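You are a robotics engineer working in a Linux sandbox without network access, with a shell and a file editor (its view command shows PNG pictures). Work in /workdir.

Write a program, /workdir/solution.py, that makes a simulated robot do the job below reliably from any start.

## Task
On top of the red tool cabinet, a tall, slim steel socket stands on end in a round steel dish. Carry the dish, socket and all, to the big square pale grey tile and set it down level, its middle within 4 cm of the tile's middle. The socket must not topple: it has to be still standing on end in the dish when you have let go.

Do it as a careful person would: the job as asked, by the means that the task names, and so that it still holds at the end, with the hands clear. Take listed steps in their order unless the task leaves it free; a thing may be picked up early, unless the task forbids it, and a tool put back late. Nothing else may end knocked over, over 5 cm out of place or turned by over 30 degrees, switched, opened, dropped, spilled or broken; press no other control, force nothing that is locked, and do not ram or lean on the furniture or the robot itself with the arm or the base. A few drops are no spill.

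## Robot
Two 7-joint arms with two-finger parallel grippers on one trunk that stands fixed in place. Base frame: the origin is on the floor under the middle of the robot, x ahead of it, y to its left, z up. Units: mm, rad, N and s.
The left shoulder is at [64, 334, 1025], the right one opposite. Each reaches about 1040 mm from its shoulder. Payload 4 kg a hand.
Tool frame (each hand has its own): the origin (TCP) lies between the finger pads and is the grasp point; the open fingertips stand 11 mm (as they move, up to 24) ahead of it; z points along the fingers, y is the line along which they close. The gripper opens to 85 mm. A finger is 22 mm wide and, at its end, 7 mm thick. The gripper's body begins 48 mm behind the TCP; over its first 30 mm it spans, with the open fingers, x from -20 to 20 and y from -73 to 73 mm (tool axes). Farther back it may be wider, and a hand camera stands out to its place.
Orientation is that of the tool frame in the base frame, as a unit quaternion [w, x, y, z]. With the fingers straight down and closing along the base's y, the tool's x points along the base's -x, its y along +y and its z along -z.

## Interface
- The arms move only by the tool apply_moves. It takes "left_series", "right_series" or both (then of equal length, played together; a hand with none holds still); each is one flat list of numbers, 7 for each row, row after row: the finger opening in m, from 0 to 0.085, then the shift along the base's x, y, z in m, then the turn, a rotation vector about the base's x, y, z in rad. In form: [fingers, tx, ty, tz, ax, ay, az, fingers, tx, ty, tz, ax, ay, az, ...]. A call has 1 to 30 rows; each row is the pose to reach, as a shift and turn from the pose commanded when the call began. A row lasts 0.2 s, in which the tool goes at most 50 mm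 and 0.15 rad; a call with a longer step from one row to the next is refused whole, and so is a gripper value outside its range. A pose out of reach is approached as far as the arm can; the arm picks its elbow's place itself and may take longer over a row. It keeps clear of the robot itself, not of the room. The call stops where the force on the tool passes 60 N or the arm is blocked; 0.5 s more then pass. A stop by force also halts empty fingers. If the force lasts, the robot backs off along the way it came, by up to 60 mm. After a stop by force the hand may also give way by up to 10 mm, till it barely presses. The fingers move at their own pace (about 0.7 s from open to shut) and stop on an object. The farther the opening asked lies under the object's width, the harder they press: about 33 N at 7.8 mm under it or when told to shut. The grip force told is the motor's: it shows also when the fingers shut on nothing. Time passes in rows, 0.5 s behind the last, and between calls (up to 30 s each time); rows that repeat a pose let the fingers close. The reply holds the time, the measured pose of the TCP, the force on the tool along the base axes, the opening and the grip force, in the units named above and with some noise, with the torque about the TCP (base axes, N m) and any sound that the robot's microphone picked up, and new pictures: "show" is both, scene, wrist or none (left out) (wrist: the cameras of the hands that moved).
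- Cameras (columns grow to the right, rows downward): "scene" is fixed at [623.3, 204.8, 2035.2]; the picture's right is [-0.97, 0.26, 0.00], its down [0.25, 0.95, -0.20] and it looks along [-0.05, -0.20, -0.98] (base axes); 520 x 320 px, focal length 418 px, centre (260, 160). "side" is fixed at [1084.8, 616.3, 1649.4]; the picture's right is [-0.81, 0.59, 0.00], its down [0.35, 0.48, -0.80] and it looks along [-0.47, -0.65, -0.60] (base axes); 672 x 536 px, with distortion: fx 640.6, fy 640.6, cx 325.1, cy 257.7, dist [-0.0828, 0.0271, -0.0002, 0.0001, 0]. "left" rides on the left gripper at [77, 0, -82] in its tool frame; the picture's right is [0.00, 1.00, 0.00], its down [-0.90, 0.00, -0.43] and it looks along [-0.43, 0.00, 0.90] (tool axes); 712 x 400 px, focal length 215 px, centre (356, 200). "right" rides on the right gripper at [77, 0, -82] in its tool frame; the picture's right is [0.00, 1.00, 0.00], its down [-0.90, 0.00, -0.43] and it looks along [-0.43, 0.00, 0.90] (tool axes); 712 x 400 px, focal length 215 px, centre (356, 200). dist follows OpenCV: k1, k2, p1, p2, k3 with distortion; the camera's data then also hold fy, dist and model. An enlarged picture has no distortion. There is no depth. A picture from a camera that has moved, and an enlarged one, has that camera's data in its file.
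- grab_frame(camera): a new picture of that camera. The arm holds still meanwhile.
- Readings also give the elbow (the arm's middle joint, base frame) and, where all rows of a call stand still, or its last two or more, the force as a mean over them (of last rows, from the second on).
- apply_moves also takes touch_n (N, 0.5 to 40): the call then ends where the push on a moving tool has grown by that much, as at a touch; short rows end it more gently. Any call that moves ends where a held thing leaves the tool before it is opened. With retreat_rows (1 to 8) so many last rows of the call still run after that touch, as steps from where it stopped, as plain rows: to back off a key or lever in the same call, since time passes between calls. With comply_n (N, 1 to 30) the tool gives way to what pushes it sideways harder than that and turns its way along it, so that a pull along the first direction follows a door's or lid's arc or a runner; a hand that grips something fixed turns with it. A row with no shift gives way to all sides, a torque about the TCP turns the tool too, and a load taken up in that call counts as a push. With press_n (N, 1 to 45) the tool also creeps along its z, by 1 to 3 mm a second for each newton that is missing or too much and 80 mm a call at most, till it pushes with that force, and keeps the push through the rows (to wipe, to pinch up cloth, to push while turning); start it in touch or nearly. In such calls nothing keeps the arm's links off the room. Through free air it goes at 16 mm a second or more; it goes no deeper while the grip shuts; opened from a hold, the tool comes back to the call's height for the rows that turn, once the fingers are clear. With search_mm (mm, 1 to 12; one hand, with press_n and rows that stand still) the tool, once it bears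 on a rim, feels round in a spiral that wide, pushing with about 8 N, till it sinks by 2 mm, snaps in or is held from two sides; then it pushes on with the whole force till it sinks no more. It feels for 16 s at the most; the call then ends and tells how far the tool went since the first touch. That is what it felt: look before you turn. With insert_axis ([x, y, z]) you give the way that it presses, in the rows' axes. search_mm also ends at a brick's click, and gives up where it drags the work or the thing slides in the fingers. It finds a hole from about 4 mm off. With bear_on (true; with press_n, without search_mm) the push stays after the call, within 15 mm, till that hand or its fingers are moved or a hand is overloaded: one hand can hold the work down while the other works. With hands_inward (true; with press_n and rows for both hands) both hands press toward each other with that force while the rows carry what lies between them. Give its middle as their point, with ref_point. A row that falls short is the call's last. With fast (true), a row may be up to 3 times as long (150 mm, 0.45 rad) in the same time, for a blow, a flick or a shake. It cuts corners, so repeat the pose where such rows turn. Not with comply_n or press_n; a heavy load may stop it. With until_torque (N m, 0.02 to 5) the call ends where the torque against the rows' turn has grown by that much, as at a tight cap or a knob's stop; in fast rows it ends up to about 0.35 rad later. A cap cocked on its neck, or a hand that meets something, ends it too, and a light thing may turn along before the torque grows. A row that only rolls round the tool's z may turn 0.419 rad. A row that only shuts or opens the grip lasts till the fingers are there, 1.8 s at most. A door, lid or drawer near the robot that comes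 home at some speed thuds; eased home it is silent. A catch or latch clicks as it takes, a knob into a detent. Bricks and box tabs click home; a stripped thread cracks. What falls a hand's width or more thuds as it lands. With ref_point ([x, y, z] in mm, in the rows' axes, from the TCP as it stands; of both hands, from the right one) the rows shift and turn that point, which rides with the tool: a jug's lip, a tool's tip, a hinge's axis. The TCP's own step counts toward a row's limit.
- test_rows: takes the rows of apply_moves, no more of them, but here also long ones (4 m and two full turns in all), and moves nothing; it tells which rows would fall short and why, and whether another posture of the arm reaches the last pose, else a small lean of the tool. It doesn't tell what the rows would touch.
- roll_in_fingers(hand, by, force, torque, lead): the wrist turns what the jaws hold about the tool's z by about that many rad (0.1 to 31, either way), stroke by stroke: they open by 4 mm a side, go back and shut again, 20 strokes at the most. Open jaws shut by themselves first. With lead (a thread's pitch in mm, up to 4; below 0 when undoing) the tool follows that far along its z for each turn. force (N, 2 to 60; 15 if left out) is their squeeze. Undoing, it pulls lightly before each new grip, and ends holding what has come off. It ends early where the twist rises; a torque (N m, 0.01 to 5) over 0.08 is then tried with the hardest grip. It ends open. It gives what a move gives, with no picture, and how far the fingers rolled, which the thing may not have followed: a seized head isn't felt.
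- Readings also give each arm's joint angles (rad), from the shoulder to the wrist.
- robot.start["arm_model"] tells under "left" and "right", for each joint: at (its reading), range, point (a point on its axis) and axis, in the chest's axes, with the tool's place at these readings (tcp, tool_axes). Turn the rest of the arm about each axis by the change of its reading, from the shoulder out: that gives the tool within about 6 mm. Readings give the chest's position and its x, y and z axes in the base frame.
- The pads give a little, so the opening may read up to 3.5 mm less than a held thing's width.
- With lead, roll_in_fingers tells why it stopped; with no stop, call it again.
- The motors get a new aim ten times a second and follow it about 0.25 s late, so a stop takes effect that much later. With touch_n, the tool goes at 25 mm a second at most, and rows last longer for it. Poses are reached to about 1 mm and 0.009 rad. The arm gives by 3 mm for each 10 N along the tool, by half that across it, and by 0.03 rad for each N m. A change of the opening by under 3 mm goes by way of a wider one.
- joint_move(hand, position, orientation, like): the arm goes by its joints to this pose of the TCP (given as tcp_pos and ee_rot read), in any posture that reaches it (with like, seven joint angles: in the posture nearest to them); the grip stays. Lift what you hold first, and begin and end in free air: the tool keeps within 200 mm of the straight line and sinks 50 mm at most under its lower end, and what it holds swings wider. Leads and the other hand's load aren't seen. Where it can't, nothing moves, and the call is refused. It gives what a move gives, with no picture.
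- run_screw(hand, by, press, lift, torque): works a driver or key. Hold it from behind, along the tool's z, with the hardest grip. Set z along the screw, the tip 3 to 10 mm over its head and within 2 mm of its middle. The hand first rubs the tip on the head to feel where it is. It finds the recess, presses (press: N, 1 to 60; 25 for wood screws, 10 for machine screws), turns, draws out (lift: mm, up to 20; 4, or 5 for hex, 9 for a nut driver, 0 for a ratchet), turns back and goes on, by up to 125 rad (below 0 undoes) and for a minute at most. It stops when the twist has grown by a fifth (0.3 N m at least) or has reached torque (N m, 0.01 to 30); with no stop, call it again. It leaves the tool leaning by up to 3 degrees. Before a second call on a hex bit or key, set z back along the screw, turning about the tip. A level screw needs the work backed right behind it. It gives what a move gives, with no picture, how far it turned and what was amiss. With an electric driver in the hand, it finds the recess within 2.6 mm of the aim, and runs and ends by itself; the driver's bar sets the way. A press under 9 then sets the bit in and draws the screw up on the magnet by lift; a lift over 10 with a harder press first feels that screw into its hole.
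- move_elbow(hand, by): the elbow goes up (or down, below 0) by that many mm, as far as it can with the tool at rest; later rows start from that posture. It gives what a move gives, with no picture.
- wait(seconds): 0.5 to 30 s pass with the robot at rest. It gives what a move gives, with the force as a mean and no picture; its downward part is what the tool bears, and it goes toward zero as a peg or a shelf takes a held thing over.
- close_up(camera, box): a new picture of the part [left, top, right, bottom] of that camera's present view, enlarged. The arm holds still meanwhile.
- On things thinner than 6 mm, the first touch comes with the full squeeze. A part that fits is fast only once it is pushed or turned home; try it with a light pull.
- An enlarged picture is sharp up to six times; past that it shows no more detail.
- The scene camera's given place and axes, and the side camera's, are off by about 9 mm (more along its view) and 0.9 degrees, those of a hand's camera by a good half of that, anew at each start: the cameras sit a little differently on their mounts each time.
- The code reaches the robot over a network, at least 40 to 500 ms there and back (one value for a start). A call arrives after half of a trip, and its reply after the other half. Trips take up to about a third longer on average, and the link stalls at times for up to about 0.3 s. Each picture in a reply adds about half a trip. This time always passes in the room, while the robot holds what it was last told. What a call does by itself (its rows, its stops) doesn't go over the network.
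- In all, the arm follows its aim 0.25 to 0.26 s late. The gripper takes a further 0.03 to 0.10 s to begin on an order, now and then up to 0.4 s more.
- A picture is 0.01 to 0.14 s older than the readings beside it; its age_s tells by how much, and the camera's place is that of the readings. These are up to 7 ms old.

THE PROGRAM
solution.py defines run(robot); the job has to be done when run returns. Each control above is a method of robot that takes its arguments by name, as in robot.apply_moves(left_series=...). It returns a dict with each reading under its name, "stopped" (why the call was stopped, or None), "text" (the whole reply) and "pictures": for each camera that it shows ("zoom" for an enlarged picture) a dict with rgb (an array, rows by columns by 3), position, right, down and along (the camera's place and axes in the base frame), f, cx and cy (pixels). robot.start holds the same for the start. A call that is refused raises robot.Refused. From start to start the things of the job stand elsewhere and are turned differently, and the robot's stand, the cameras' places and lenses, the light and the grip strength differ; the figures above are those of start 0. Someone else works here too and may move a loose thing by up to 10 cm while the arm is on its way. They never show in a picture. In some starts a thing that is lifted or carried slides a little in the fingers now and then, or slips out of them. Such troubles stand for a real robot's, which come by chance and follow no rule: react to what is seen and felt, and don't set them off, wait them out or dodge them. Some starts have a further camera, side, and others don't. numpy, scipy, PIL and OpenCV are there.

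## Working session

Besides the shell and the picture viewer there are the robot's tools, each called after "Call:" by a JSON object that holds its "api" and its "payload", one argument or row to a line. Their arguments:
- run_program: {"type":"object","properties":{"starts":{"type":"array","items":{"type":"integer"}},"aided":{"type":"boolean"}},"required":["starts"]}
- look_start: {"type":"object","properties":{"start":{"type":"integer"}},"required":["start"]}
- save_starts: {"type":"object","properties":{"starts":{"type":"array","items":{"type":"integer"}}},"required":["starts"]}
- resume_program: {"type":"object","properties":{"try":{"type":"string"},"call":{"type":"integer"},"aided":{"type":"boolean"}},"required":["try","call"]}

Start 0 reads:
time_s: 0.0
left_tcp_pos: [328.4, 183.2, 1205.1]
left_ee_rot: [0.0, 0.0, 1.0, 0.0]
left_contact_force: [-0.7, 0.6, -0.5]
left_torque: [-0.01, 0.02, 0.03]
left_grip_width: 85.0
left_finger_force: 0.0
left_joint angles: [0.845, -0.012, 0.346, 1.361, 0.003, 1.792, 2.642]
left_elbow: [62.2, 337.7, 1447.3]
right_tcp_pos: [356.8, -119.0, 1229.0]
right_ee_rot: [0.0, 0.0, 1.0, 0.0]
right_contact_force: [-0.2, 1.1, 0.4]
right_torque: [0.0, 0.0, -0.03]
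right_grip_width: 85.2
right_finger_force: 0.1
right_joint angles: [0.552, 0.159, -0.082, 1.096, 0.014, 1.888, 2.513]
right_elbow: [118.8, -298.8, 1441.6]
chest position: [0.2, -0.0, 1024.9]
chest axes: [[1.0, -0.0002, 0.0], [0.0002, 1.0, 0.0], [0.0, 0.0, 1.0]]
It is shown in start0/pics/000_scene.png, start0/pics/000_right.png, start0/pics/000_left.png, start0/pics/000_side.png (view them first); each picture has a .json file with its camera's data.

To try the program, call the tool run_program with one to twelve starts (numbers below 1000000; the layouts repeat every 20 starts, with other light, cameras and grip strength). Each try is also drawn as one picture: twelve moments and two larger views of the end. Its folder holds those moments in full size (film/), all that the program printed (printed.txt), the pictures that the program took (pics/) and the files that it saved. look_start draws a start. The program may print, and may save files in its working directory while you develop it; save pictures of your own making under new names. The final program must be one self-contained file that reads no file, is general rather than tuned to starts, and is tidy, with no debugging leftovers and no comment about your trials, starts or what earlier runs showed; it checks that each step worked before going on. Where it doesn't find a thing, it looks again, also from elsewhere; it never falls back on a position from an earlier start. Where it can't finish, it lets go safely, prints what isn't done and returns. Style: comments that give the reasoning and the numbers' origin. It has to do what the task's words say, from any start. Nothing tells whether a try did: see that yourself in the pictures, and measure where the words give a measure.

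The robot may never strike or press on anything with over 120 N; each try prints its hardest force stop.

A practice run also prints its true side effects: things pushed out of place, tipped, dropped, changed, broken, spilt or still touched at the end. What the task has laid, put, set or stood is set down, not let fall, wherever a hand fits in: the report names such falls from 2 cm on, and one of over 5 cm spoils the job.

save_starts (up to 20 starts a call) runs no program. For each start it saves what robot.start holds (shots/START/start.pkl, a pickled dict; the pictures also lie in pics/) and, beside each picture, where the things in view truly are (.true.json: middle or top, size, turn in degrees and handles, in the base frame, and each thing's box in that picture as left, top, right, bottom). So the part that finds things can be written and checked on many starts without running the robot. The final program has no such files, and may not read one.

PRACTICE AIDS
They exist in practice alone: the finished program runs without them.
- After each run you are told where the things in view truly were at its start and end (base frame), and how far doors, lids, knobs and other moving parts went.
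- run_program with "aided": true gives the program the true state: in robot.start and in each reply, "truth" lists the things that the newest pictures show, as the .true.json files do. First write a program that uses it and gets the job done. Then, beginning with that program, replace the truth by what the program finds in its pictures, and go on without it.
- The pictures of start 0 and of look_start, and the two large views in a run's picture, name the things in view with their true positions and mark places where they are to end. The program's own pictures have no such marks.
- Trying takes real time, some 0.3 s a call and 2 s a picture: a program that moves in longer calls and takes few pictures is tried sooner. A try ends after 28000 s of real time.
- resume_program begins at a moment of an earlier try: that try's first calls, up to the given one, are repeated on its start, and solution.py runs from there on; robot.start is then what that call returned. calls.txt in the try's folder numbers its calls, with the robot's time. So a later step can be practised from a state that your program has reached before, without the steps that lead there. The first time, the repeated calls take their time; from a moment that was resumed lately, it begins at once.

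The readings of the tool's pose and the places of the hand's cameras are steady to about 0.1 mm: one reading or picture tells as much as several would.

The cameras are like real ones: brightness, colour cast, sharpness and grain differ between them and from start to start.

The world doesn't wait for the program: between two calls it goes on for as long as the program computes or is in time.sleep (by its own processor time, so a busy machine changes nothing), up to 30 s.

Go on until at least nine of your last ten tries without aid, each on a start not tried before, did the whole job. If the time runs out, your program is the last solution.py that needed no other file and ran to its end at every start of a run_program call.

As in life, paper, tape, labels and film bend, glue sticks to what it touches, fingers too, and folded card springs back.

```bash
cd /workdir; ls -laR . | head -50; cat start0/pics/*.json
```

```text
.:
total 16
drwxr-xr-x  4 agent agent 4096 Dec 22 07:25 .
drwxr-xr-x 22 root  root  4096 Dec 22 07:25 ..
drwxr-xr-x  2 agent agent 4096 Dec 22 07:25 pics
drwxr-xr-x  3 agent agent 4096 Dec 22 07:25 start0

./pics:
total 8
drwxr-xr-x 2 agent agent 4096 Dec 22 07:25 .
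drwxr-xr-x 4 agent agent 4096 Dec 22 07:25 ..

./start0:
total 12
drwxr-xr-x 3 agent agent 4096 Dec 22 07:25 .
drwxr-xr-x 4 agent agent 4096 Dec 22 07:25 ..
drwxr-xr-x 2 agent agent 4096 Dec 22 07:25 pics

./start0/pics:
total 1380
drwxr-xr-x 2 agent agent   4096 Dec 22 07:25 .
drwxr-xr-x 3 agent agent   4096 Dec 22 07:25 ..
-rw-r--r-- 1 agent agent    194 Jan  1  1970 000_left.json
-rw-r--r-- 1 agent agent 365014 Jan  1  1970 000_left.png
-rw-r--r-- 1 agent agent    196 Jan  1  1970 000_right.json
-rw-r--r-- 1 agent agent 331407 Jan  1  1970 000_right.png
-rw-r--r-- 1 agent agent    195 Jan  1  1970 000_scene.json
-rw-r--r-- 1 agent agent 249180 Jan  1  1970 000_scene.png
-rw-r--r-- 1 agent agent    276 Jan  1  1970 000_side.json
-rw-r--r-- 1 agent agent 435826 Jan  1  1970 000_side.png
{"position": [251.6, 183.3, 1286.8], "right": [0.001, 1.0, -0.0003], "down": [0.9032, -0.0008, 0.4292], "along": [0.4292, -0.0006, -0.9032], "f": 214.8, "cx": 356.0, "cy": 200.0, "age_s": 0.044}{"position": [279.8, -119.5, 1310.7], "right": [0.0009, 1.0, -0.0003], "down": [0.9032, -0.0006, 0.4293], "along": [0.4293, -0.0006, -0.9032], "f": 214.8, "cx": 356.0, "cy": 200.0, "age_s": 0.032}{"position": [623.3, 204.8, 2035.2], "right": [-0.9662, 0.2577, 0.0], "down": [0.2523, 0.946, -0.2033], "along": [-0.0524, -0.1965, -0.9791], "f": 418.0, "cx": 260.0, "cy": 160.0, "age_s": 0.066}{"position": [1084.8, 616.3, 1649.4], "right": [-0.8084, 0.5887, 0.0], "down": [0.3528, 0.4845, -0.8005], "along": [-0.4712, -0.6471, -0.5994], "f": 640.6, "cx": 325.1, "cy": 257.7, "fy": 640.6, "dist": [-0.0828, 0.0271, -0.0002, 0.0001, 0], "model": "radial", "age_s": 0.074}
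```

View /workdir/start0/pics/000_scene.png

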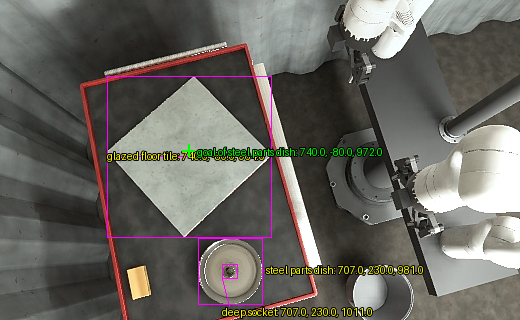

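View /workdir/start0/pics/000_side.png

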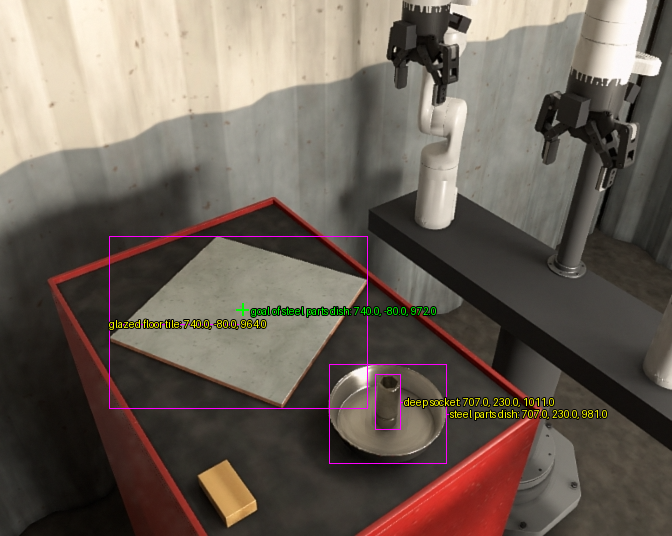

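View /workdir/start0/pics/000_left.png

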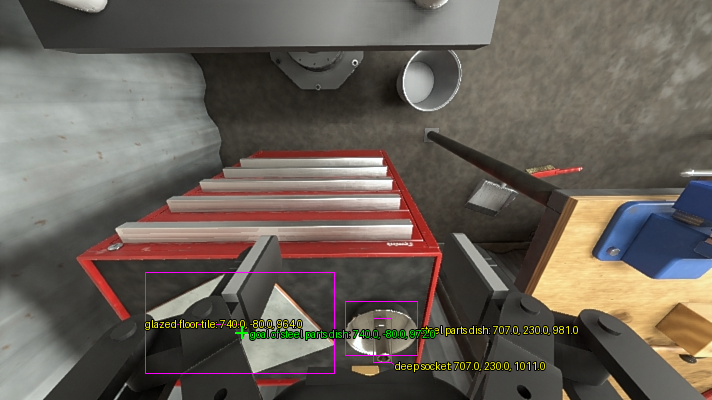

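View /workdir/start0/pics/000_right.png

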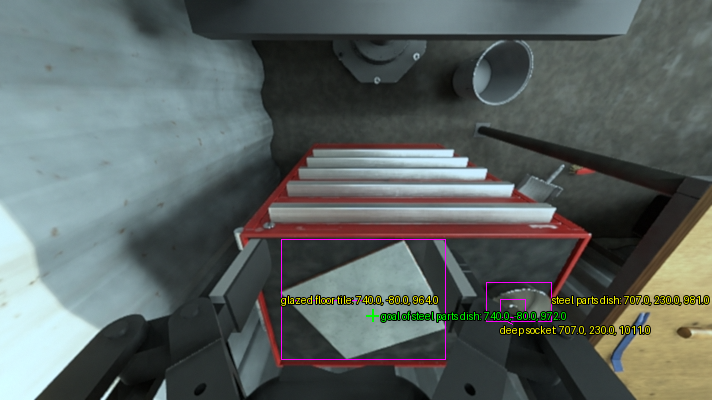

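Call:
{"api": "save_starts", "payload": {
  "starts": [0,1,2,3,4,5,6,7,8,9,10,11,12,13,14,15,16,17,18,19]
}}

```text
shots/0: start.pkl, pics/000_scene.true.json, pics/000_right.true.json, pics/000_left.true.json, pics/000_side.true.json
shots/1: start.pkl, pics/000_scene.true.json, pics/000_right.true.json, pics/000_left.true.json, pics/000_side.true.json
shots/2: start.pkl, pics/000_scene.true.json, pics/000_right.true.json, pics/000_left.true.json, pics/000_side.true.json
shots/3: start.pkl, pics/000_scene.true.json, pics/000_right.true.json, pics/000_left.true.json, pics/000_side.true.json
shots/4: start.pkl, pics/000_scene.true.json, pics/000_right.true.json, pics/000_left.true.json, pics/000_side.true.json
shots/5: start.pkl, pics/000_scene.true.json, pics/000_right.true.json, pics/000_left.true.json, pics/000_side.true.json
shots/6: start.pkl, pics/000_scene.true.json, pics/000_right.true.json, pics/000_left.true.json, pics/000_side.true.json
shots/7: start.pkl, pics/000_scene.true.json, pics/000_right.true.json, pics/000_left.true.json, pics/000_side.true.json
shots/8: start.pkl, pics/000_scene.true.json, pics/000_right.true.json, pics/000_left.true.json, pics/000_side.true.json
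shots/9: start.pkl, pics/000_scene.true.json, pics/000_right.true.json, pics/000_left.true.json, pics/000_side.true.json
shots/10: start.pkl, pics/000_scene.true.json, pics/000_right.true.json, pics/000_left.true.json, pics/000_side.true.json
shots/11: start.pkl, pics/000_scene.true.json, pics/000_right.true.json, pics/000_left.true.json, pics/000_side.true.json
shots/12: start.pkl, pics/000_scene.true.json, pics/000_right.true.json, pics/000_left.true.json, pics/000_side.true.json
shots/13: start.pkl, pics/000_scene.true.json, pics/000_right.true.json, pics/000_left.true.json, pics/000_side.true.json
shots/14: start.pkl, pics/000_scene.true.json, pics/000_right.true.json, pics/000_left.true.json, pics/000_side.true.json
shots/15: start.pkl, pics/000_scene.true.json, pics/000_right.true.json, pics/000_left.true.json, pics/000_side.true.json
shots/16: start.pkl, pics/000_scene.true.json, pics/000_right.true.json, pics/000_left.true.json, pics/000_side.true.json
shots/17: start.pkl, pics/000_scene.true.json, pics/000_right.true.json, pics/000_left.true.json, pics/000_side.true.json
shots/18: start.pkl, pics/000_scene.true.json, pics/000_right.true.json, pics/000_left.true.json, pics/000_side.true.json
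shots/19: start.pkl, pics/000_scene.true.json, pics/000_right.true.json, pics/000_left.true.json, pics/000_side.true.json
```

```bash
cd /workdir; ls; ls -R shots | head -40; python3 -c "import cv2, scipy, numpy, sys; print(cv2.__version__, scipy.__version__, numpy.__version__, sys.version)"; nproc; free -g
```

```text
pics
shots
start0
shots:
0
1
10
11
12
13
14
15
16
17
18
19
2
3
4
5
6
7
8
9

shots/0:
pics
start.pkl

shots/0/pics:
000_left.json
000_left.png
000_left.true.json
000_right.json
000_right.png
000_right.true.json
000_scene.json
000_scene.png
000_scene.true.json
000_side.json
000_side.png
000_side.true.json

4.12.0 1.16.1 2.3.5 3.13.15 (main, Aug  5 2026, 12:25:43) [GCC 15.3.0]
2
               total        used        free      shared  buff/cache   available
Mem:               3           0           3           0           0           3
Swap:              0           0           0
```

```bash
cd /workdir; cat shots/0/pics/000_scene.true.json; echo; python3 -c "
import pickle, json, numpy as np
s=pickle.load(open('shots/0/start.pkl','rb'))
for k,v in s.items():
    if k=='pictures':
        for c,p in v.items(): print(c,{kk:(vv.shape if kk=='rgb' else vv) for kk,vv in p.items()})
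    else: print(k,repr(v))
for i in range(20):
    s=pickle.load(open(f'shots/{i}/start.pkl','rb'))
    print(i, list(s['pictures']), s['left_tcp_pos'], s['right_tcp_pos'], s['pictures']['scene']['position'], s['pictures']['scene']['rgb'].shape, s['pictures']['scene']['f'])
    for t in json.load(open(f'shots/{i}/pics/000_scene.true.json')): print('    ',t)
"
```

```text
{"time_s": 0.0, "things": [{"name": "steel parts dish", "centre": [707.0, 230.0, 981.0], "size": [150.0, 146.0, 42.0], "yaw": -90.0, "tilt": 0, "foot_top_z": [960.0, 1002.0], "box": [198, 238, 262, 304]}, {"name": "glazed floor tile", "centre": [740.0, -80.0, 964.0], "size": [300.0, 300.0, 9.0], "yaw": 119.0, "tilt": 0, "foot_top_z": [960.0, 969.0], "box": [107, 76, 271, 237]}, {"name": "deep socket", "centre": [707.0, 230.0, 1011.0], "size": [28.0, 28.0, 74.0], "yaw": -90.0, "tilt": 0, "foot_top_z": [974.0, 1048.0], "box": [222, 264, 237, 278]}]}
stopped None
text 'time_s: 0.0\nleft_tcp_pos: [328.4, 183.2, 1205.1]\nleft_ee_rot: [0.0, 0.0, 1.0, 0.0]\nleft_contact_force: [-0.7, 0.6, -0.5]\nleft_torque: [-0.01, 0.02, 0.03]\nleft_grip_width: 85.0\nleft_finger_force: 0.0\nleft_joint angles: [0.845, -0.012, 0.346, 1.361, 0.003, 1.792, 2.642]\nleft_elbow: [62.2, 337.7, 1447.3]\nright_tcp_pos: [356.8, -119.0, 1229.0]\nright_ee_rot: [0.0, 0.0, 1.0, 0.0]\nright_contact_force: [-0.2, 1.1, 0.4]\nright_torque: [0.0, 0.0, -0.03]\nright_grip_width: 85.2\nright_finger_force: 0.1\nright_joint angles: [0.552, 0.159, -0.082, 1.096, 0.014, 1.888, 2.513]\nright_elbow: [118.8, -298.8, 1441.6]\nchest position: [0.2, -0.0, 1024.9]\nchest axes: [[1.0, -0.0002, 0.0], [0.0002, 1.0, 0.0], [0.0, 0.0, 1.0]]'
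time_s 0.0
left_tcp_pos [328.4, 183.2, 1205.1]
left_ee_rot [0.0, 0.0, 1.0, 0.0]
left_contact_force [-0.7, 0.6, -0.5]
left_torque [-0.01, 0.02, 0.03]
left_grip_width 85.0
left_finger_force 0.0
left_joint angles [0.845, -0.012, 0.346, 1.361, 0.003, 1.792, 2.642]
left_elbow [62.2, 337.7, 1447.3]
right_tcp_pos [356.8, -119.0, 1229.0]
right_ee_rot [0.0, 0.0, 1.0, 0.0]
right_contact_force [-0.2, 1.1, 0.4]
right_torque [0.0, 0.0, -0.03]
right_grip_width 85.2
right_finger_force 0.1
right_joint angles [0.552, 0.159, -0.082, 1.096, 0.014, 1.888, 2.513]
right_elbow [118.8, -298.8, 1441.6]
chest position [0.2, -0.0, 1024.9]
chest axes [[1.0, -0.0002, 0.0], [0.0002, 1.0, 0.0], [0.0, 0.0, 1.0]]
scene {'position': array([ 623.3,  204.8, 2035.2]), 'right': array([-0.9662,  0.2577,  0.    ]), 'down': array([ 0.2523,  0.946 , -0.2033]), 'along': array([-0.0524, -0.1965, -0.9791]), 'f': 418.0, 'cx': 260.0, 'cy': 160.0, 'age_s': 0.066, 'rgb': (320, 520, 3)}
right {'position': array([ 279.8, -119.5, 1310.7]), 'right': array([ 9.e-04,  1.e+00, -3.e-04]), 'down': array([ 9.032e-01, -6.000e-04,  4.293e-01]), 'along': array([ 4.293e-01, -6.000e-04, -9.032e-01]), 'f': 214.8, 'cx': 356.0, 'cy': 200.0, 'age_s': 0.032, 'rgb': (400, 712, 3)}
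left {'position': array([ 251.6,  183.3, 1286.8]), 'right': array([ 1.e-03,  1.e+00, -3.e-04]), 'down': array([ 9.032e-01, -8.000e-04,  4.292e-01]), 'along': array([ 4.292e-01, -6.000e-04, -9.032e-01]), 'f': 214.8, 'cx': 356.0, 'cy': 200.0, 'age_s': 0.044, 'rgb': (400, 712, 3)}
side {'position': array([1084.8,  616.3, 1649.4]), 'right': array([-0.8084,  0.5887,  0.    ]), 'down': array([ 0.3528,  0.4845, -0.8005]), 'along': array([-0.4712, -0.6471, -0.5994]), 'f': 640.6, 'cx': 325.1, 'cy': 257.7, 'fy': 640.6, 'dist': array([-0.0828,  0.0271, -0.0002,  0.0001,  0.    ]), 'model': 'radial', 'age_s': 0.074, 'rgb': (536, 672, 3)}
arm_model {'left': {'at': [0.84439, -0.01152, 0.3447, 1.36048, 0.00384, 1.79176, 2.64295], 'range': [[-3.05433, 3.05433], [-2.19911, 2.19911], [-3.05433, 3.05433], [0.03491, 2.53073], [-3.05433, 3.05433], [-2.04204, 2.04204], [-3.05433, 3.05433]], 'point': [[60.0, 330.0, -128.4], [64.0, 333.6, 0.0], [67.2, 339.6, 210.4], [62.5, 335.8, 420.8], [238.1, 232.9, 466.5], [328.7, 183.3, 489.7], [328.7, 183.2, 322.2]], 'axis': [[0.0, 0.0, -1.0], [0.7476, 0.6642, 0.0], [-0.0076, 0.0086, 0.9999], [0.4791, 0.8777, -0.0039], [0.8568, -0.4667, 0.2192], [0.4784, 0.8781, -0.0001], [0.0, -0.0002, -1.0]], 'slides': [False, False, False, False, False, False, False], 'tcp': [328.7, 183.1, 180.2], 'tool_axes': [[-1.0, 0.0002, 0.0], [0.0002, 1.0, -0.0002], [0.0, -0.0002, -1.0]]}, 'right': {'at': [0.55135, 0.15882, -0.08168, 1.09537, 0.01361, 1.88792, 2.51362], 'range': [[-3.05433, 3.05433], [-2.19911, 2.19911], [-3.05433, 3.05433], [0.03491, 2.53073], [-3.05433, 3.05433], [-2.04204, 2.04204], [-3.05433, 3.05433]], 'point': [[60.0, -330.0, -128.4], [62.8, -334.6, 0.0], [94.5, -322.6, 207.7], [119.1, -300.0, 415.5], [275.6, -178.6, 480.6], [356.9, -119.3, 513.6], [356.8,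 -119.2, 346.2]], 'axis': [[0.0, 0.0, 1.0], [-0.5238, 0.8518, 0.0], [-0.1347, -0.0828, -0.9874], [-0.5907, 0.8068, 0.0129], [-0.769, -0.5581, -0.3118], [-0.5873, 0.8093, 0.0], [0.0, 0.0001, 1.0]], 'slides': [False, False, False, False, False, False, False], 'tcp': [356.8, -119.2, 204.1], 'tool_axes': [[-1.0, 0.0002, 0.0], [0.0002, 1.0, -0.0001], [0.0, -0.0001, -1.0]]}}
0 ['scene', 'right', 'left', 'side'] [328.4, 183.2, 1205.1] [356.8, -119.0, 1229.0] [ 623.3  204.8 2035.2] (320, 520, 3) 418.0
     time_s
     things
1 ['scene', 'right', 'left', 'side'] [322.5, 561.4, 1205.1] [343.6, -153.2, 1205.2] [ 674.3  157.2 2171.8] (320, 520, 3) 413.5
     time_s
     things
2 ['scene', 'right', 'left', 'side'] [359.7, 109.7, 1204.9] [349.4, -139.3, 1205.0] [ 680.7 -232.7 2034.2] (320, 520, 3) 315.8
     time_s
     things
3 ['scene', 'right', 'left', 'side'] [304.2, 580.8, 1205.0] [360.5, -107.3, 1205.0] [ 769.2  182.1 2125.9] (320, 520, 3) 439.6
     time_s
     things
4 ['scene', 'right', 'left', 'side'] [353.2, 294.6, 1205.0] [373.1, -47.8, 1232.2] [ 732.2   92.9 2003.2] (320, 520, 3) 358.8
     time_s
     things
5 ['scene', 'right', 'left', 'side'] [352.2, 133.3, 1229.9] [351.2, -134.9, 1205.1] [ 690.6   70.4 1995.5] (320, 520, 3) 439.6
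     time_s
     things
6 ['scene', 'right', 'left', 'side'] [314.8, 570.0, 1205.0] [337.5, -166.0, 1204.9] [ 679.1  365.2 2142.3] (320, 520, 3) 428.5
     time_s
     things
7 ['scene', 'right', 'left', 'side'] [307.0, 578.0, 1240.0] [351.3, -135.2, 1205.0] [ 736.6  161.6 2134.2] (320, 520, 3) 389.8
     time_s
     things
8 ['scene', 'right', 'left', 'side'] [337.9, 165.4, 1205.0] [354.2, -126.5, 1205.1] [ 899.6  -86.3 1952.8] (320, 520, 3) 390.9
     time_s
     things
9 ['scene', 'right', 'left', 'side'] [323.5, 560.7, 1204.8] [345.9, -148.1, 1227.1] [ 784.9   90.6 2142.2] (320, 520, 3) 424.6
     time_s
     things
10 ['scene', 'right', 'left', 'side'] [330.6, 179.6, 1204.8] [344.5, -150.8, 1225.2] [ 936.8 -176.5 1986.8] (320, 520, 3) 299.9
     time_s
     things
11 ['scene', 'right', 'left', 'side'] [321.9, 562.4, 1205.0] [325.5, -188.4, 1205.0] [ 673.6   20.5 2182.1] (320, 520, 3) 370.9
     time_s
     things
12 ['scene', 'right', 'left', 'side'] [319.6, 198.3, 1235.4] [361.4, -104.9, 1233.4] [ 921.2  117.3 1985.4] (320, 520, 3) 439.6
     time_s
     things
13 ['scene', 'right', 'left', 'side'] [293.1, 591.1, 1205.1] [345.9, -147.7, 1205.0] [ 836.   270.6 2103.6] (320, 520, 3) 439.6
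     time_s
     things
14 ['scene', 'right', 'left', 'side'] [325.1, 189.0, 1205.0] [348.5, -141.8, 1204.9] [ 864.4  -50.2 1983.1] (320, 520, 3) 359.6
     time_s
     things
15 ['scene', 'right', 'left', 'side'] [329.9, 180.9, 1204.9] [357.3, -117.8, 1205.0] [ 830.1  132.9 2003. ] (320, 520, 3) 439.6
     time_s
     things
16 ['scene', 'right', 'left', 'side'] [283.1, 599.8, 1205.0] [364.3, -93.9, 1205.0] [ 764.4  194.8 2081.2] (320, 520, 3) 439.6
     time_s
     things
17 ['scene', 'right', 'left', 'side'] [309.6, 213.8, 1204.8] [368.9, -73.6, 1205.1] [ 512.   195.6 1961.7] (320, 520, 3) 439.6
     time_s
     things
18 ['scene', 'right', 'left', 'side'] [345.2, 149.5, 1205.2] [337.7, -165.5, 1205.0] [ 684.5    7.7 2032.6] (320, 520, 3) 439.6
     time_s
     things
19 ['scene', 'right', 'left', 'side'] [325.6, 558.2, 1205.2] [326.8, -186.2, 1205.2] [ 850.5  301.1 2092.5] (320, 520, 3) 420.6
     time_s
     things
```

```bash
cd /workdir; python3 -c "
import pickle, json, numpy as np, cv2
for i in range(20):
    print(i)
    seen={}
    for c in ['scene','side','left','right']:
        for t in json.load(open(f'shots/{i}/pics/000_{c}.true.json'))['things']:
            seen.setdefault(t['name'],t)
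    for t in seen.values(): print('    ',{k:v for k,v in t.items() if k!='box'})
for c,sc in [('scene',1),('side',0.75)]:
  for part in range(2):
    ims=[]
    for i in range(part*10,part*10+10):
        s=pickle.load(open(f'shots/{i}/start.pkl','rb'))
        im=s['pictures'][c]['rgb'][:,:,::-1].copy()
        im=cv2.resize(im,None,fx=sc,fy=sc,interpolation=cv2.INTER_AREA)
        cv2.putText(im,str(i),(5,25),0,0.9,(0,255,255),2)
        ims.append(im)
    ims+= [np.zeros_like(ims[0])]*2
    cv2.imwrite(f'/tmp/m_{c}{part}.png',np.vstack([np.hstack(ims[k*3:k*3+3]) for k in range(4)]))
"
```

```text
0
     {'name': 'steel parts dish', 'centre': [707.0, 230.0, 981.0], 'size': [150.0, 146.0, 42.0], 'yaw': -90.0, 'tilt': 0, 'foot_top_z': [960.0, 1002.0]}
     {'name': 'glazed floor tile', 'centre': [740.0, -80.0, 964.0], 'size': [300.0, 300.0, 9.0], 'yaw': 119.0, 'tilt': 0, 'foot_top_z': [960.0, 969.0]}
     {'name': 'deep socket', 'centre': [707.0, 230.0, 1011.0], 'size': [28.0, 28.0, 74.0], 'yaw': -90.0, 'tilt': 0, 'foot_top_z': [974.0, 1048.0]}
1
     {'name': 'steel parts dish', 'centre': [590.0, 130.0, 981.0], 'size': [150.0, 146.0, 42.0], 'yaw': -90.0, 'tilt': 0, 'foot_top_z': [960.0, 1002.0]}
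     {'name': 'glazed floor tile', 'centre': [696.0, -170.0, 964.0], 'size': [300.0, 300.0, 9.0], 'yaw': 54.0, 'tilt': 0, 'foot_top_z': [960.0, 969.0]}
     {'name': 'vice jaw', 'centre': [390.0, 640.0, 1010.0], 'moves': 'slides', 'axis': [-1.0, 0.0, 0.0], 'now': 0.0, 'shut_open': [0.0, 80.0]}
     {'name': 'vice screw bar', 'centre': [315.0, 640.0, 986.0], 'handles': [[313.0, 640.0, 986.0]], 'moves': 'turns', 'axis': [1.0, 0.0, 0.0], 'pivot': [331.0, 640.0, 986.0], 'now': 0.0, 'shut_open': [0.0, 200.0]}
     {'name': 'deep socket', 'centre': [590.0, 130.0, 1011.0], 'size': [28.0, 28.0, 74.0], 'yaw': -90.0, 'tilt': 0, 'foot_top_z': [974.0, 1048.0]}
     {'name': 'top tool cabinet drawer', 'centre': [594.0, -100.0, 852.0], 'handles': [[438.0, -100.0, 912.0]], 'moves': 'slides', 'axis': [-1.0, 0.0, 0.0], 'now': 0.0, 'shut_open': [0.0, 375.0]}
2
     {'name': 'steel parts dish', 'centre': [536.0, 130.0, 981.0], 'size': [150.0, 146.0, 42.0], 'yaw': -90.0, 'tilt': 0, 'foot_top_z': [960.0, 1002.0]}
     {'name': 'glazed floor tile', 'centre': [653.0, -197.0, 964.0], 'size': [300.0, 300.0, 9.0], 'yaw': 34.0, 'tilt': 0, 'foot_top_z': [960.0, 969.0]}
     {'name': 'deep socket', 'centre': [536.0, 130.0, 1011.0], 'size': [28.0, 28.0, 74.0], 'yaw': -90.0, 'tilt': 0, 'foot_top_z': [974.0, 1048.0]}
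     {'name': 'top tool cabinet drawer', 'centre': [544.0, -100.0, 852.0], 'handles': [[388.0, -100.0, 912.0]], 'moves': 'slides', 'axis': [-1.0, 0.0, 0.0], 'now': 0.0, 'shut_open': [0.0, 375.0]}
3
     {'name': 'steel parts dish', 'centre': [653.0, 180.0, 981.0], 'size': [150.0, 146.0, 42.0], 'yaw': -90.0, 'tilt': 0, 'foot_top_z': [960.0, 1002.0]}
     {'name': 'glazed floor tile', 'centre': [704.0, -117.0, 964.0], 'size': [300.0, 300.0, 9.0], 'yaw': -98.0, 'tilt': 0, 'foot_top_z': [960.0, 969.0]}
     {'name': 'vice screw bar', 'centre': [365.0, 690.0, 986.0], 'handles': [[363.0, 690.0, 986.0]], 'moves': 'turns', 'axis': [1.0, 0.0, 0.0], 'pivot': [381.0, 690.0, 986.0], 'now': 0.0, 'shut_open': [0.0, 200.0]}
     {'name': 'vice jaw', 'centre': [440.0, 690.0, 1010.0], 'moves': 'slides', 'axis': [-1.0, 0.0, 0.0], 'now': 0.0, 'shut_open': [0.0, 80.0]}
4
     {'name': 'steel parts dish', 'centre': [630.0, 278.0, 981.0], 'size': [150.0, 146.0, 42.0], 'yaw': -90.0, 'tilt': 0, 'foot_top_z': [960.0, 1002.0]}
     {'name': 'glazed floor tile', 'centre': [733.0, 14.0, 964.0], 'size': [300.0, 300.0, 9.0], 'yaw': -8.0, 'tilt': 0, 'foot_top_z': [960.0, 969.0]}
     {'name': 'deep socket', 'centre': [630.0, 278.0, 1011.0], 'size': [28.0, 28.0, 74.0], 'yaw': -90.0, 'tilt': 0, 'foot_top_z': [974.0, 1048.0]}
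     {'name': 'top tool cabinet drawer', 'centre': [594.0, 0.0, 852.0], 'handles': [[438.0, 0.0, 912.0]], 'moves': 'slides', 'axis': [-1.0, 0.0, 0.0], 'now': 0.0, 'shut_open': [0.0, 375.0]}
5
     {'name': 'steel parts dish', 'centre': [598.0, 180.0, 981.0], 'size': [150.0, 146.0, 42.0], 'yaw': -90.0, 'tilt': 0, 'foot_top_z': [960.0, 1002.0]}
     {'name': 'glazed floor tile', 'centre': [638.0, -210.0, 964.0], 'size': [300.0, 300.0, 9.0], 'yaw': -90.0, 'tilt': 0, 'foot_top_z': [960.0, 969.0]}
     {'name': 'deep socket', 'centre': [598.0, 180.0, 1011.0], 'size': [28.0, 28.0, 74.0], 'yaw': -90.0, 'tilt': 0, 'foot_top_z': [974.0, 1048.0]}
     {'name': 'top tool cabinet drawer', 'centre': [594.0, -50.0, 852.0], 'handles': [[438.0, -50.0, 912.0]], 'moves': 'slides', 'axis': [-1.0, 0.0, 0.0], 'now': 0.0, 'shut_open': [0.0, 375.0]}
6
     {'name': 'steel parts dish', 'centre': [733.0, 180.0, 981.0], 'size': [150.0, 146.0, 42.0], 'yaw': -90.0, 'tilt': 0, 'foot_top_z': [960.0, 1002.0]}
     {'name': 'glazed floor tile', 'centre': [743.0, -179.0, 964.0], 'size': [300.0, 300.0, 9.0], 'yaw': -103.0, 'tilt': 0, 'foot_top_z': [960.0, 969.0]}
     {'name': 'vice screw bar', 'centre': [365.0, 690.0, 986.0], 'handles': [[363.0, 690.0, 986.0]], 'moves': 'turns', 'axis': [1.0, 0.0, 0.0], 'pivot': [381.0, 690.0, 986.0], 'now': 0.0, 'shut_open': [0.0, 200.0]}
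     {'name': 'vice jaw', 'centre': [440.0, 690.0, 1010.0], 'moves': 'slides', 'axis': [-1.0, 0.0, 0.0], 'now': 0.0, 'shut_open': [0.0, 80.0]}
7
     {'name': 'steel parts dish', 'centre': [699.0, 180.0, 981.0], 'size': [150.0, 146.0, 42.0], 'yaw': -90.0, 'tilt': 0, 'foot_top_z': [960.0, 1002.0]}
     {'name': 'glazed floor tile', 'centre': [720.0, -132.0, 964.0], 'size': [300.0, 300.0, 9.0], 'yaw': 176.0, 'tilt': 0, 'foot_top_z': [960.0, 969.0]}
     {'name': 'vice screw bar', 'centre': [365.0, 690.0, 986.0], 'handles': [[363.0, 690.0, 986.0]], 'moves': 'turns', 'axis': [1.0, 0.0, 0.0], 'pivot': [381.0, 690.0, 986.0], 'now': 0.0, 'shut_open': [0.0, 200.0]}
     {'name': 'vice jaw', 'centre': [440.0, 690.0, 1010.0], 'moves': 'slides', 'axis': [-1.0, 0.0, 0.0], 'now': 0.0, 'shut_open': [0.0, 80.0]}
8
     {'name': 'steel parts dish', 'centre': [660.0, 130.0, 981.0], 'size': [150.0, 146.0, 42.0], 'yaw': -90.0, 'tilt': 0, 'foot_top_z': [960.0, 1002.0]}
     {'name': 'glazed floor tile', 'centre': [662.0, -161.0, 964.0], 'size': [300.0, 300.0, 9.0], 'yaw': -15.0, 'tilt': 0, 'foot_top_z': [960.0, 969.0]}
     {'name': 'deep socket', 'centre': [660.0, 130.0, 1011.0], 'size': [28.0, 28.0, 74.0], 'yaw': -90.0, 'tilt': 0, 'foot_top_z': [974.0, 1048.0]}
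     {'name': 'top tool cabinet drawer', 'centre': [594.0, -100.0, 852.0], 'handles': [[438.0, -100.0, 912.0]], 'moves': 'slides', 'axis': [-1.0, 0.0, 0.0], 'now': 0.0, 'shut_open': [0.0, 375.0]}
9
     {'name': 'steel parts dish', 'centre': [610.0, 180.0, 981.0], 'size': [150.0, 146.0, 42.0], 'yaw': -90.0, 'tilt': 0, 'foot_top_z': [960.0, 1002.0]}
     {'name': 'glazed floor tile', 'centre': [691.0, -226.0, 964.0], 'size': [300.0, 300.0, 9.0], 'yaw': -178.0, 'tilt': 0, 'foot_top_z': [960.0, 969.0]}
     {'name': 'vice jaw', 'centre': [340.0, 690.0, 1010.0], 'moves': 'slides', 'axis': [-1.0, 0.0, 0.0], 'now': 0.0, 'shut_open': [0.0, 80.0]}
     {'name': 'vice screw bar', 'centre': [265.0, 690.0, 986.0], 'handles': [[263.0, 690.0, 986.0]], 'moves': 'turns', 'axis': [1.0, 0.0, 0.0], 'pivot': [281.0, 690.0, 986.0], 'now': 0.0, 'shut_open': [0.0, 200.0]}
     {'name': 'top tool cabinet drawer', 'centre': [544.0, -50.0, 852.0], 'handles': [[388.0, -50.0, 912.0]], 'moves': 'slides', 'axis': [-1.0, 0.0, 0.0], 'now': 0.0, 'shut_open': [0.0, 375.0]}
10
     {'name': 'steel parts dish', 'centre': [684.0, 180.0, 981.0], 'size': [150.0, 146.0, 42.0], 'yaw': -90.0, 'tilt': 0, 'foot_top_z': [960.0, 1002.0]}
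     {'name': 'glazed floor tile', 'centre': [705.0, -142.0, 964.0], 'size': [300.0, 300.0, 9.0], 'yaw': 39.0, 'tilt': 0, 'foot_top_z': [960.0, 969.0]}
     {'name': 'deep socket', 'centre': [684.0, 180.0, 1011.0], 'size': [28.0, 28.0, 74.0], 'yaw': -90.0, 'tilt': 0, 'foot_top_z': [974.0, 1048.0]}
11
     {'name': 'steel parts dish', 'centre': [630.0, 176.0, 981.0], 'size': [150.0, 146.0, 42.0], 'yaw': -90.0, 'tilt': 0, 'foot_top_z': [960.0, 1002.0]}
     {'name': 'glazed floor tile', 'centre': [734.0, -214.0, 964.0], 'size': [300.0, 300.0, 9.0], 'yaw': 104.0, 'tilt': 0, 'foot_top_z': [960.0, 969.0]}
     {'name': 'vice jaw', 'centre': [390.0, 640.0, 1010.0], 'moves': 'slides', 'axis': [-1.0, 0.0, 0.0], 'now': 0.0, 'shut_open': [0.0, 80.0]}
     {'name': 'vice screw bar', 'centre': [315.0, 640.0, 986.0], 'handles': [[313.0, 640.0, 986.0]], 'moves': 'turns', 'axis': [1.0, 0.0, 0.0], 'pivot': [331.0, 640.0, 986.0], 'now': 0.0, 'shut_open': [0.0, 200.0]}
12
     {'name': 'steel parts dish', 'centre': [630.0, 221.0, 981.0], 'size': [150.0, 146.0, 42.0], 'yaw': -90.0, 'tilt': 0, 'foot_top_z': [960.0, 1002.0]}
     {'name': 'glazed floor tile', 'centre': [728.0, -111.0, 964.0], 'size': [300.0, 300.0, 9.0], 'yaw': 76.0, 'tilt': 0, 'foot_top_z': [960.0, 969.0]}
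     {'name': 'deep socket', 'centre': [630.0, 221.0, 1011.0], 'size': [28.0, 28.0, 74.0], 'yaw': -90.0, 'tilt': 0, 'foot_top_z': [974.0, 1048.0]}
     {'name': 'top tool cabinet drawer', 'centre': [594.0, -50.0, 852.0], 'handles': [[438.0, -50.0, 912.0]], 'moves': 'slides', 'axis': [-1.0, 0.0, 0.0], 'now': 0.0, 'shut_open': [0.0, 375.0]}
13
     {'name': 'steel parts dish', 'centre': [630.0, 217.0, 981.0], 'size': [150.0, 146.0, 42.0], 'yaw': -90.0, 'tilt': 0, 'foot_top_z': [960.0, 1002.0]}
     {'name': 'glazed floor tile', 'centre': [688.0, -99.0, 964.0], 'size': [300.0, 300.0, 9.0], 'yaw': 12.0, 'tilt': 0, 'foot_top_z': [960.0, 969.0]}
     {'name': 'vice jaw', 'centre': [390.0, 690.0, 1010.0], 'moves': 'slides', 'axis': [-1.0, 0.0, 0.0], 'now': 0.0, 'shut_open': [0.0, 80.0]}
     {'name': 'vice screw bar', 'centre': [315.0, 690.0, 986.0], 'handles': [[313.0, 690.0, 986.0]], 'moves': 'turns', 'axis': [1.0, 0.0, 0.0], 'pivot': [331.0, 690.0, 986.0], 'now': 0.0, 'shut_open': [0.0, 200.0]}
     {'name': 'top tool cabinet drawer', 'centre': [594.0, -50.0, 852.0], 'handles': [[438.0, -50.0, 912.0]], 'moves': 'slides', 'axis': [-1.0, 0.0, 0.0], 'now': 0.0, 'shut_open': [0.0, 375.0]}
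14
     {'name': 'steel parts dish', 'centre': [580.0, 199.0, 981.0], 'size': [150.0, 146.0, 42.0], 'yaw': -90.0, 'tilt': 0, 'foot_top_z': [960.0, 1002.0]}
     {'name': 'glazed floor tile', 'centre': [663.0, -98.0, 964.0], 'size': [300.0, 300.0, 9.0], 'yaw': -154.0, 'tilt': 0, 'foot_top_z': [960.0, 969.0]}
     {'name': 'deep socket', 'centre': [580.0, 199.0, 1011.0], 'size': [28.0, 28.0, 74.0], 'yaw': -90.0, 'tilt': 0, 'foot_top_z': [974.0, 1048.0]}
     {'name': 'top tool cabinet drawer', 'centre': [544.0, -50.0, 852.0], 'handles': [[388.0, -50.0, 912.0]], 'moves': 'slides', 'axis': [-1.0, 0.0, 0.0], 'now': 0.0, 'shut_open': [0.0, 375.0]}
15
     {'name': 'steel parts dish', 'centre': [680.0, 177.0, 981.0], 'size': [150.0, 146.0, 42.0], 'yaw': -90.0, 'tilt': 0, 'foot_top_z': [960.0, 1002.0]}
     {'name': 'glazed floor tile', 'centre': [715.0, -170.0, 964.0], 'size': [300.0, 300.0, 9.0], 'yaw': 107.0, 'tilt': 0, 'foot_top_z': [960.0, 969.0]}
     {'name': 'deep socket', 'centre': [680.0, 177.0, 1011.0], 'size': [28.0, 28.0, 74.0], 'yaw': -90.0, 'tilt': 0, 'foot_top_z': [974.0, 1048.0]}
16
     {'name': 'steel parts dish', 'centre': [580.0, 213.0, 981.0], 'size': [150.0, 146.0, 42.0], 'yaw': -90.0, 'tilt': 0, 'foot_top_z': [960.0, 1002.0]}
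     {'name': 'glazed floor tile', 'centre': [607.0, -62.0, 964.0], 'size': [300.0, 300.0, 9.0], 'yaw': -82.0, 'tilt': 0, 'foot_top_z': [960.0, 969.0]}
     {'name': 'vice jaw', 'centre': [340.0, 690.0, 1010.0], 'moves': 'slides', 'axis': [-1.0, 0.0, 0.0], 'now': 0.0, 'shut_open': [0.0, 80.0]}
     {'name': 'vice screw bar', 'centre': [265.0, 690.0, 986.0], 'handles': [[263.0, 690.0, 986.0]], 'moves': 'turns', 'axis': [1.0, 0.0, 0.0], 'pivot': [281.0, 690.0, 986.0], 'now': 0.0, 'shut_open': [0.0, 200.0]}
     {'name': 'top tool cabinet drawer', 'centre': [544.0, -50.0, 852.0], 'handles': [[388.0, -50.0, 912.0]], 'moves': 'slides', 'axis': [-1.0, 0.0, 0.0], 'now': 0.0, 'shut_open': [0.0, 375.0]}
     {'name': 'deep socket', 'centre': [580.0, 213.0, 1011.0], 'size': [28.0, 28.0, 74.0], 'yaw': -90.0, 'tilt': 0, 'foot_top_z': [974.0, 1048.0]}
17
     {'name': 'steel parts dish', 'centre': [580.0, 209.0, 981.0], 'size': [150.0, 146.0, 42.0], 'yaw': -90.0, 'tilt': 0, 'foot_top_z': [960.0, 1002.0]}
     {'name': 'glazed floor tile', 'centre': [599.0, -54.0, 964.0], 'size': [300.0, 300.0, 9.0], 'yaw': -84.0, 'tilt': 0, 'foot_top_z': [960.0, 969.0]}
     {'name': 'deep socket', 'centre': [580.0, 209.0, 1011.0], 'size': [28.0, 28.0, 74.0], 'yaw': -90.0, 'tilt': 0, 'foot_top_z': [974.0, 1048.0]}
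     {'name': 'top tool cabinet drawer', 'centre': [544.0, -50.0, 852.0], 'handles': [[388.0, -50.0, 912.0]], 'moves': 'slides', 'axis': [-1.0, 0.0, 0.0], 'now': 0.0, 'shut_open': [0.0, 375.0]}
18
     {'name': 'steel parts dish', 'centre': [660.0, 130.0, 981.0], 'size': [150.0, 146.0, 42.0], 'yaw': -90.0, 'tilt': 0, 'foot_top_z': [960.0, 1002.0]}
     {'name': 'glazed floor tile', 'centre': [694.0, -222.0, 964.0], 'size': [300.0, 300.0, 9.0], 'yaw': -163.0, 'tilt': 0, 'foot_top_z': [960.0, 969.0]}
     {'name': 'deep socket', 'centre': [660.0, 130.0, 1011.0], 'size': [28.0, 28.0, 74.0], 'yaw': -90.0, 'tilt': 0, 'foot_top_z': [974.0, 1048.0]}
     {'name': 'top tool cabinet drawer', 'centre': [594.0, -100.0, 852.0], 'handles': [[438.0, -100.0, 912.0]], 'moves': 'slides', 'axis': [-1.0, 0.0, 0.0], 'now': 0.0, 'shut_open': [0.0, 375.0]}
19
     {'name': 'steel parts dish', 'centre': [680.0, 130.0, 981.0], 'size': [150.0, 146.0, 42.0], 'yaw': -90.0, 'tilt': 0, 'foot_top_z': [960.0, 1002.0]}
     {'name': 'glazed floor tile', 'centre': [664.0, -188.0, 964.0], 'size': [300.0, 300.0, 9.0], 'yaw': 11.0, 'tilt': 0, 'foot_top_z': [960.0, 969.0]}
     {'name': 'vice jaw', 'centre': [390.0, 640.0, 1010.0], 'moves': 'slides', 'axis': [-1.0, 0.0, 0.0], 'now': 0.0, 'shut_open': [0.0, 80.0]}
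     {'name': 'vice screw bar', 'centre': [315.0, 640.0, 986.0], 'handles': [[313.0, 640.0, 986.0]], 'moves': 'turns', 'axis': [1.0, 0.0, 0.0], 'pivot': [331.0, 640.0, 986.0], 'now': 0.0, 'shut_open': [0.0, 200.0]}
```

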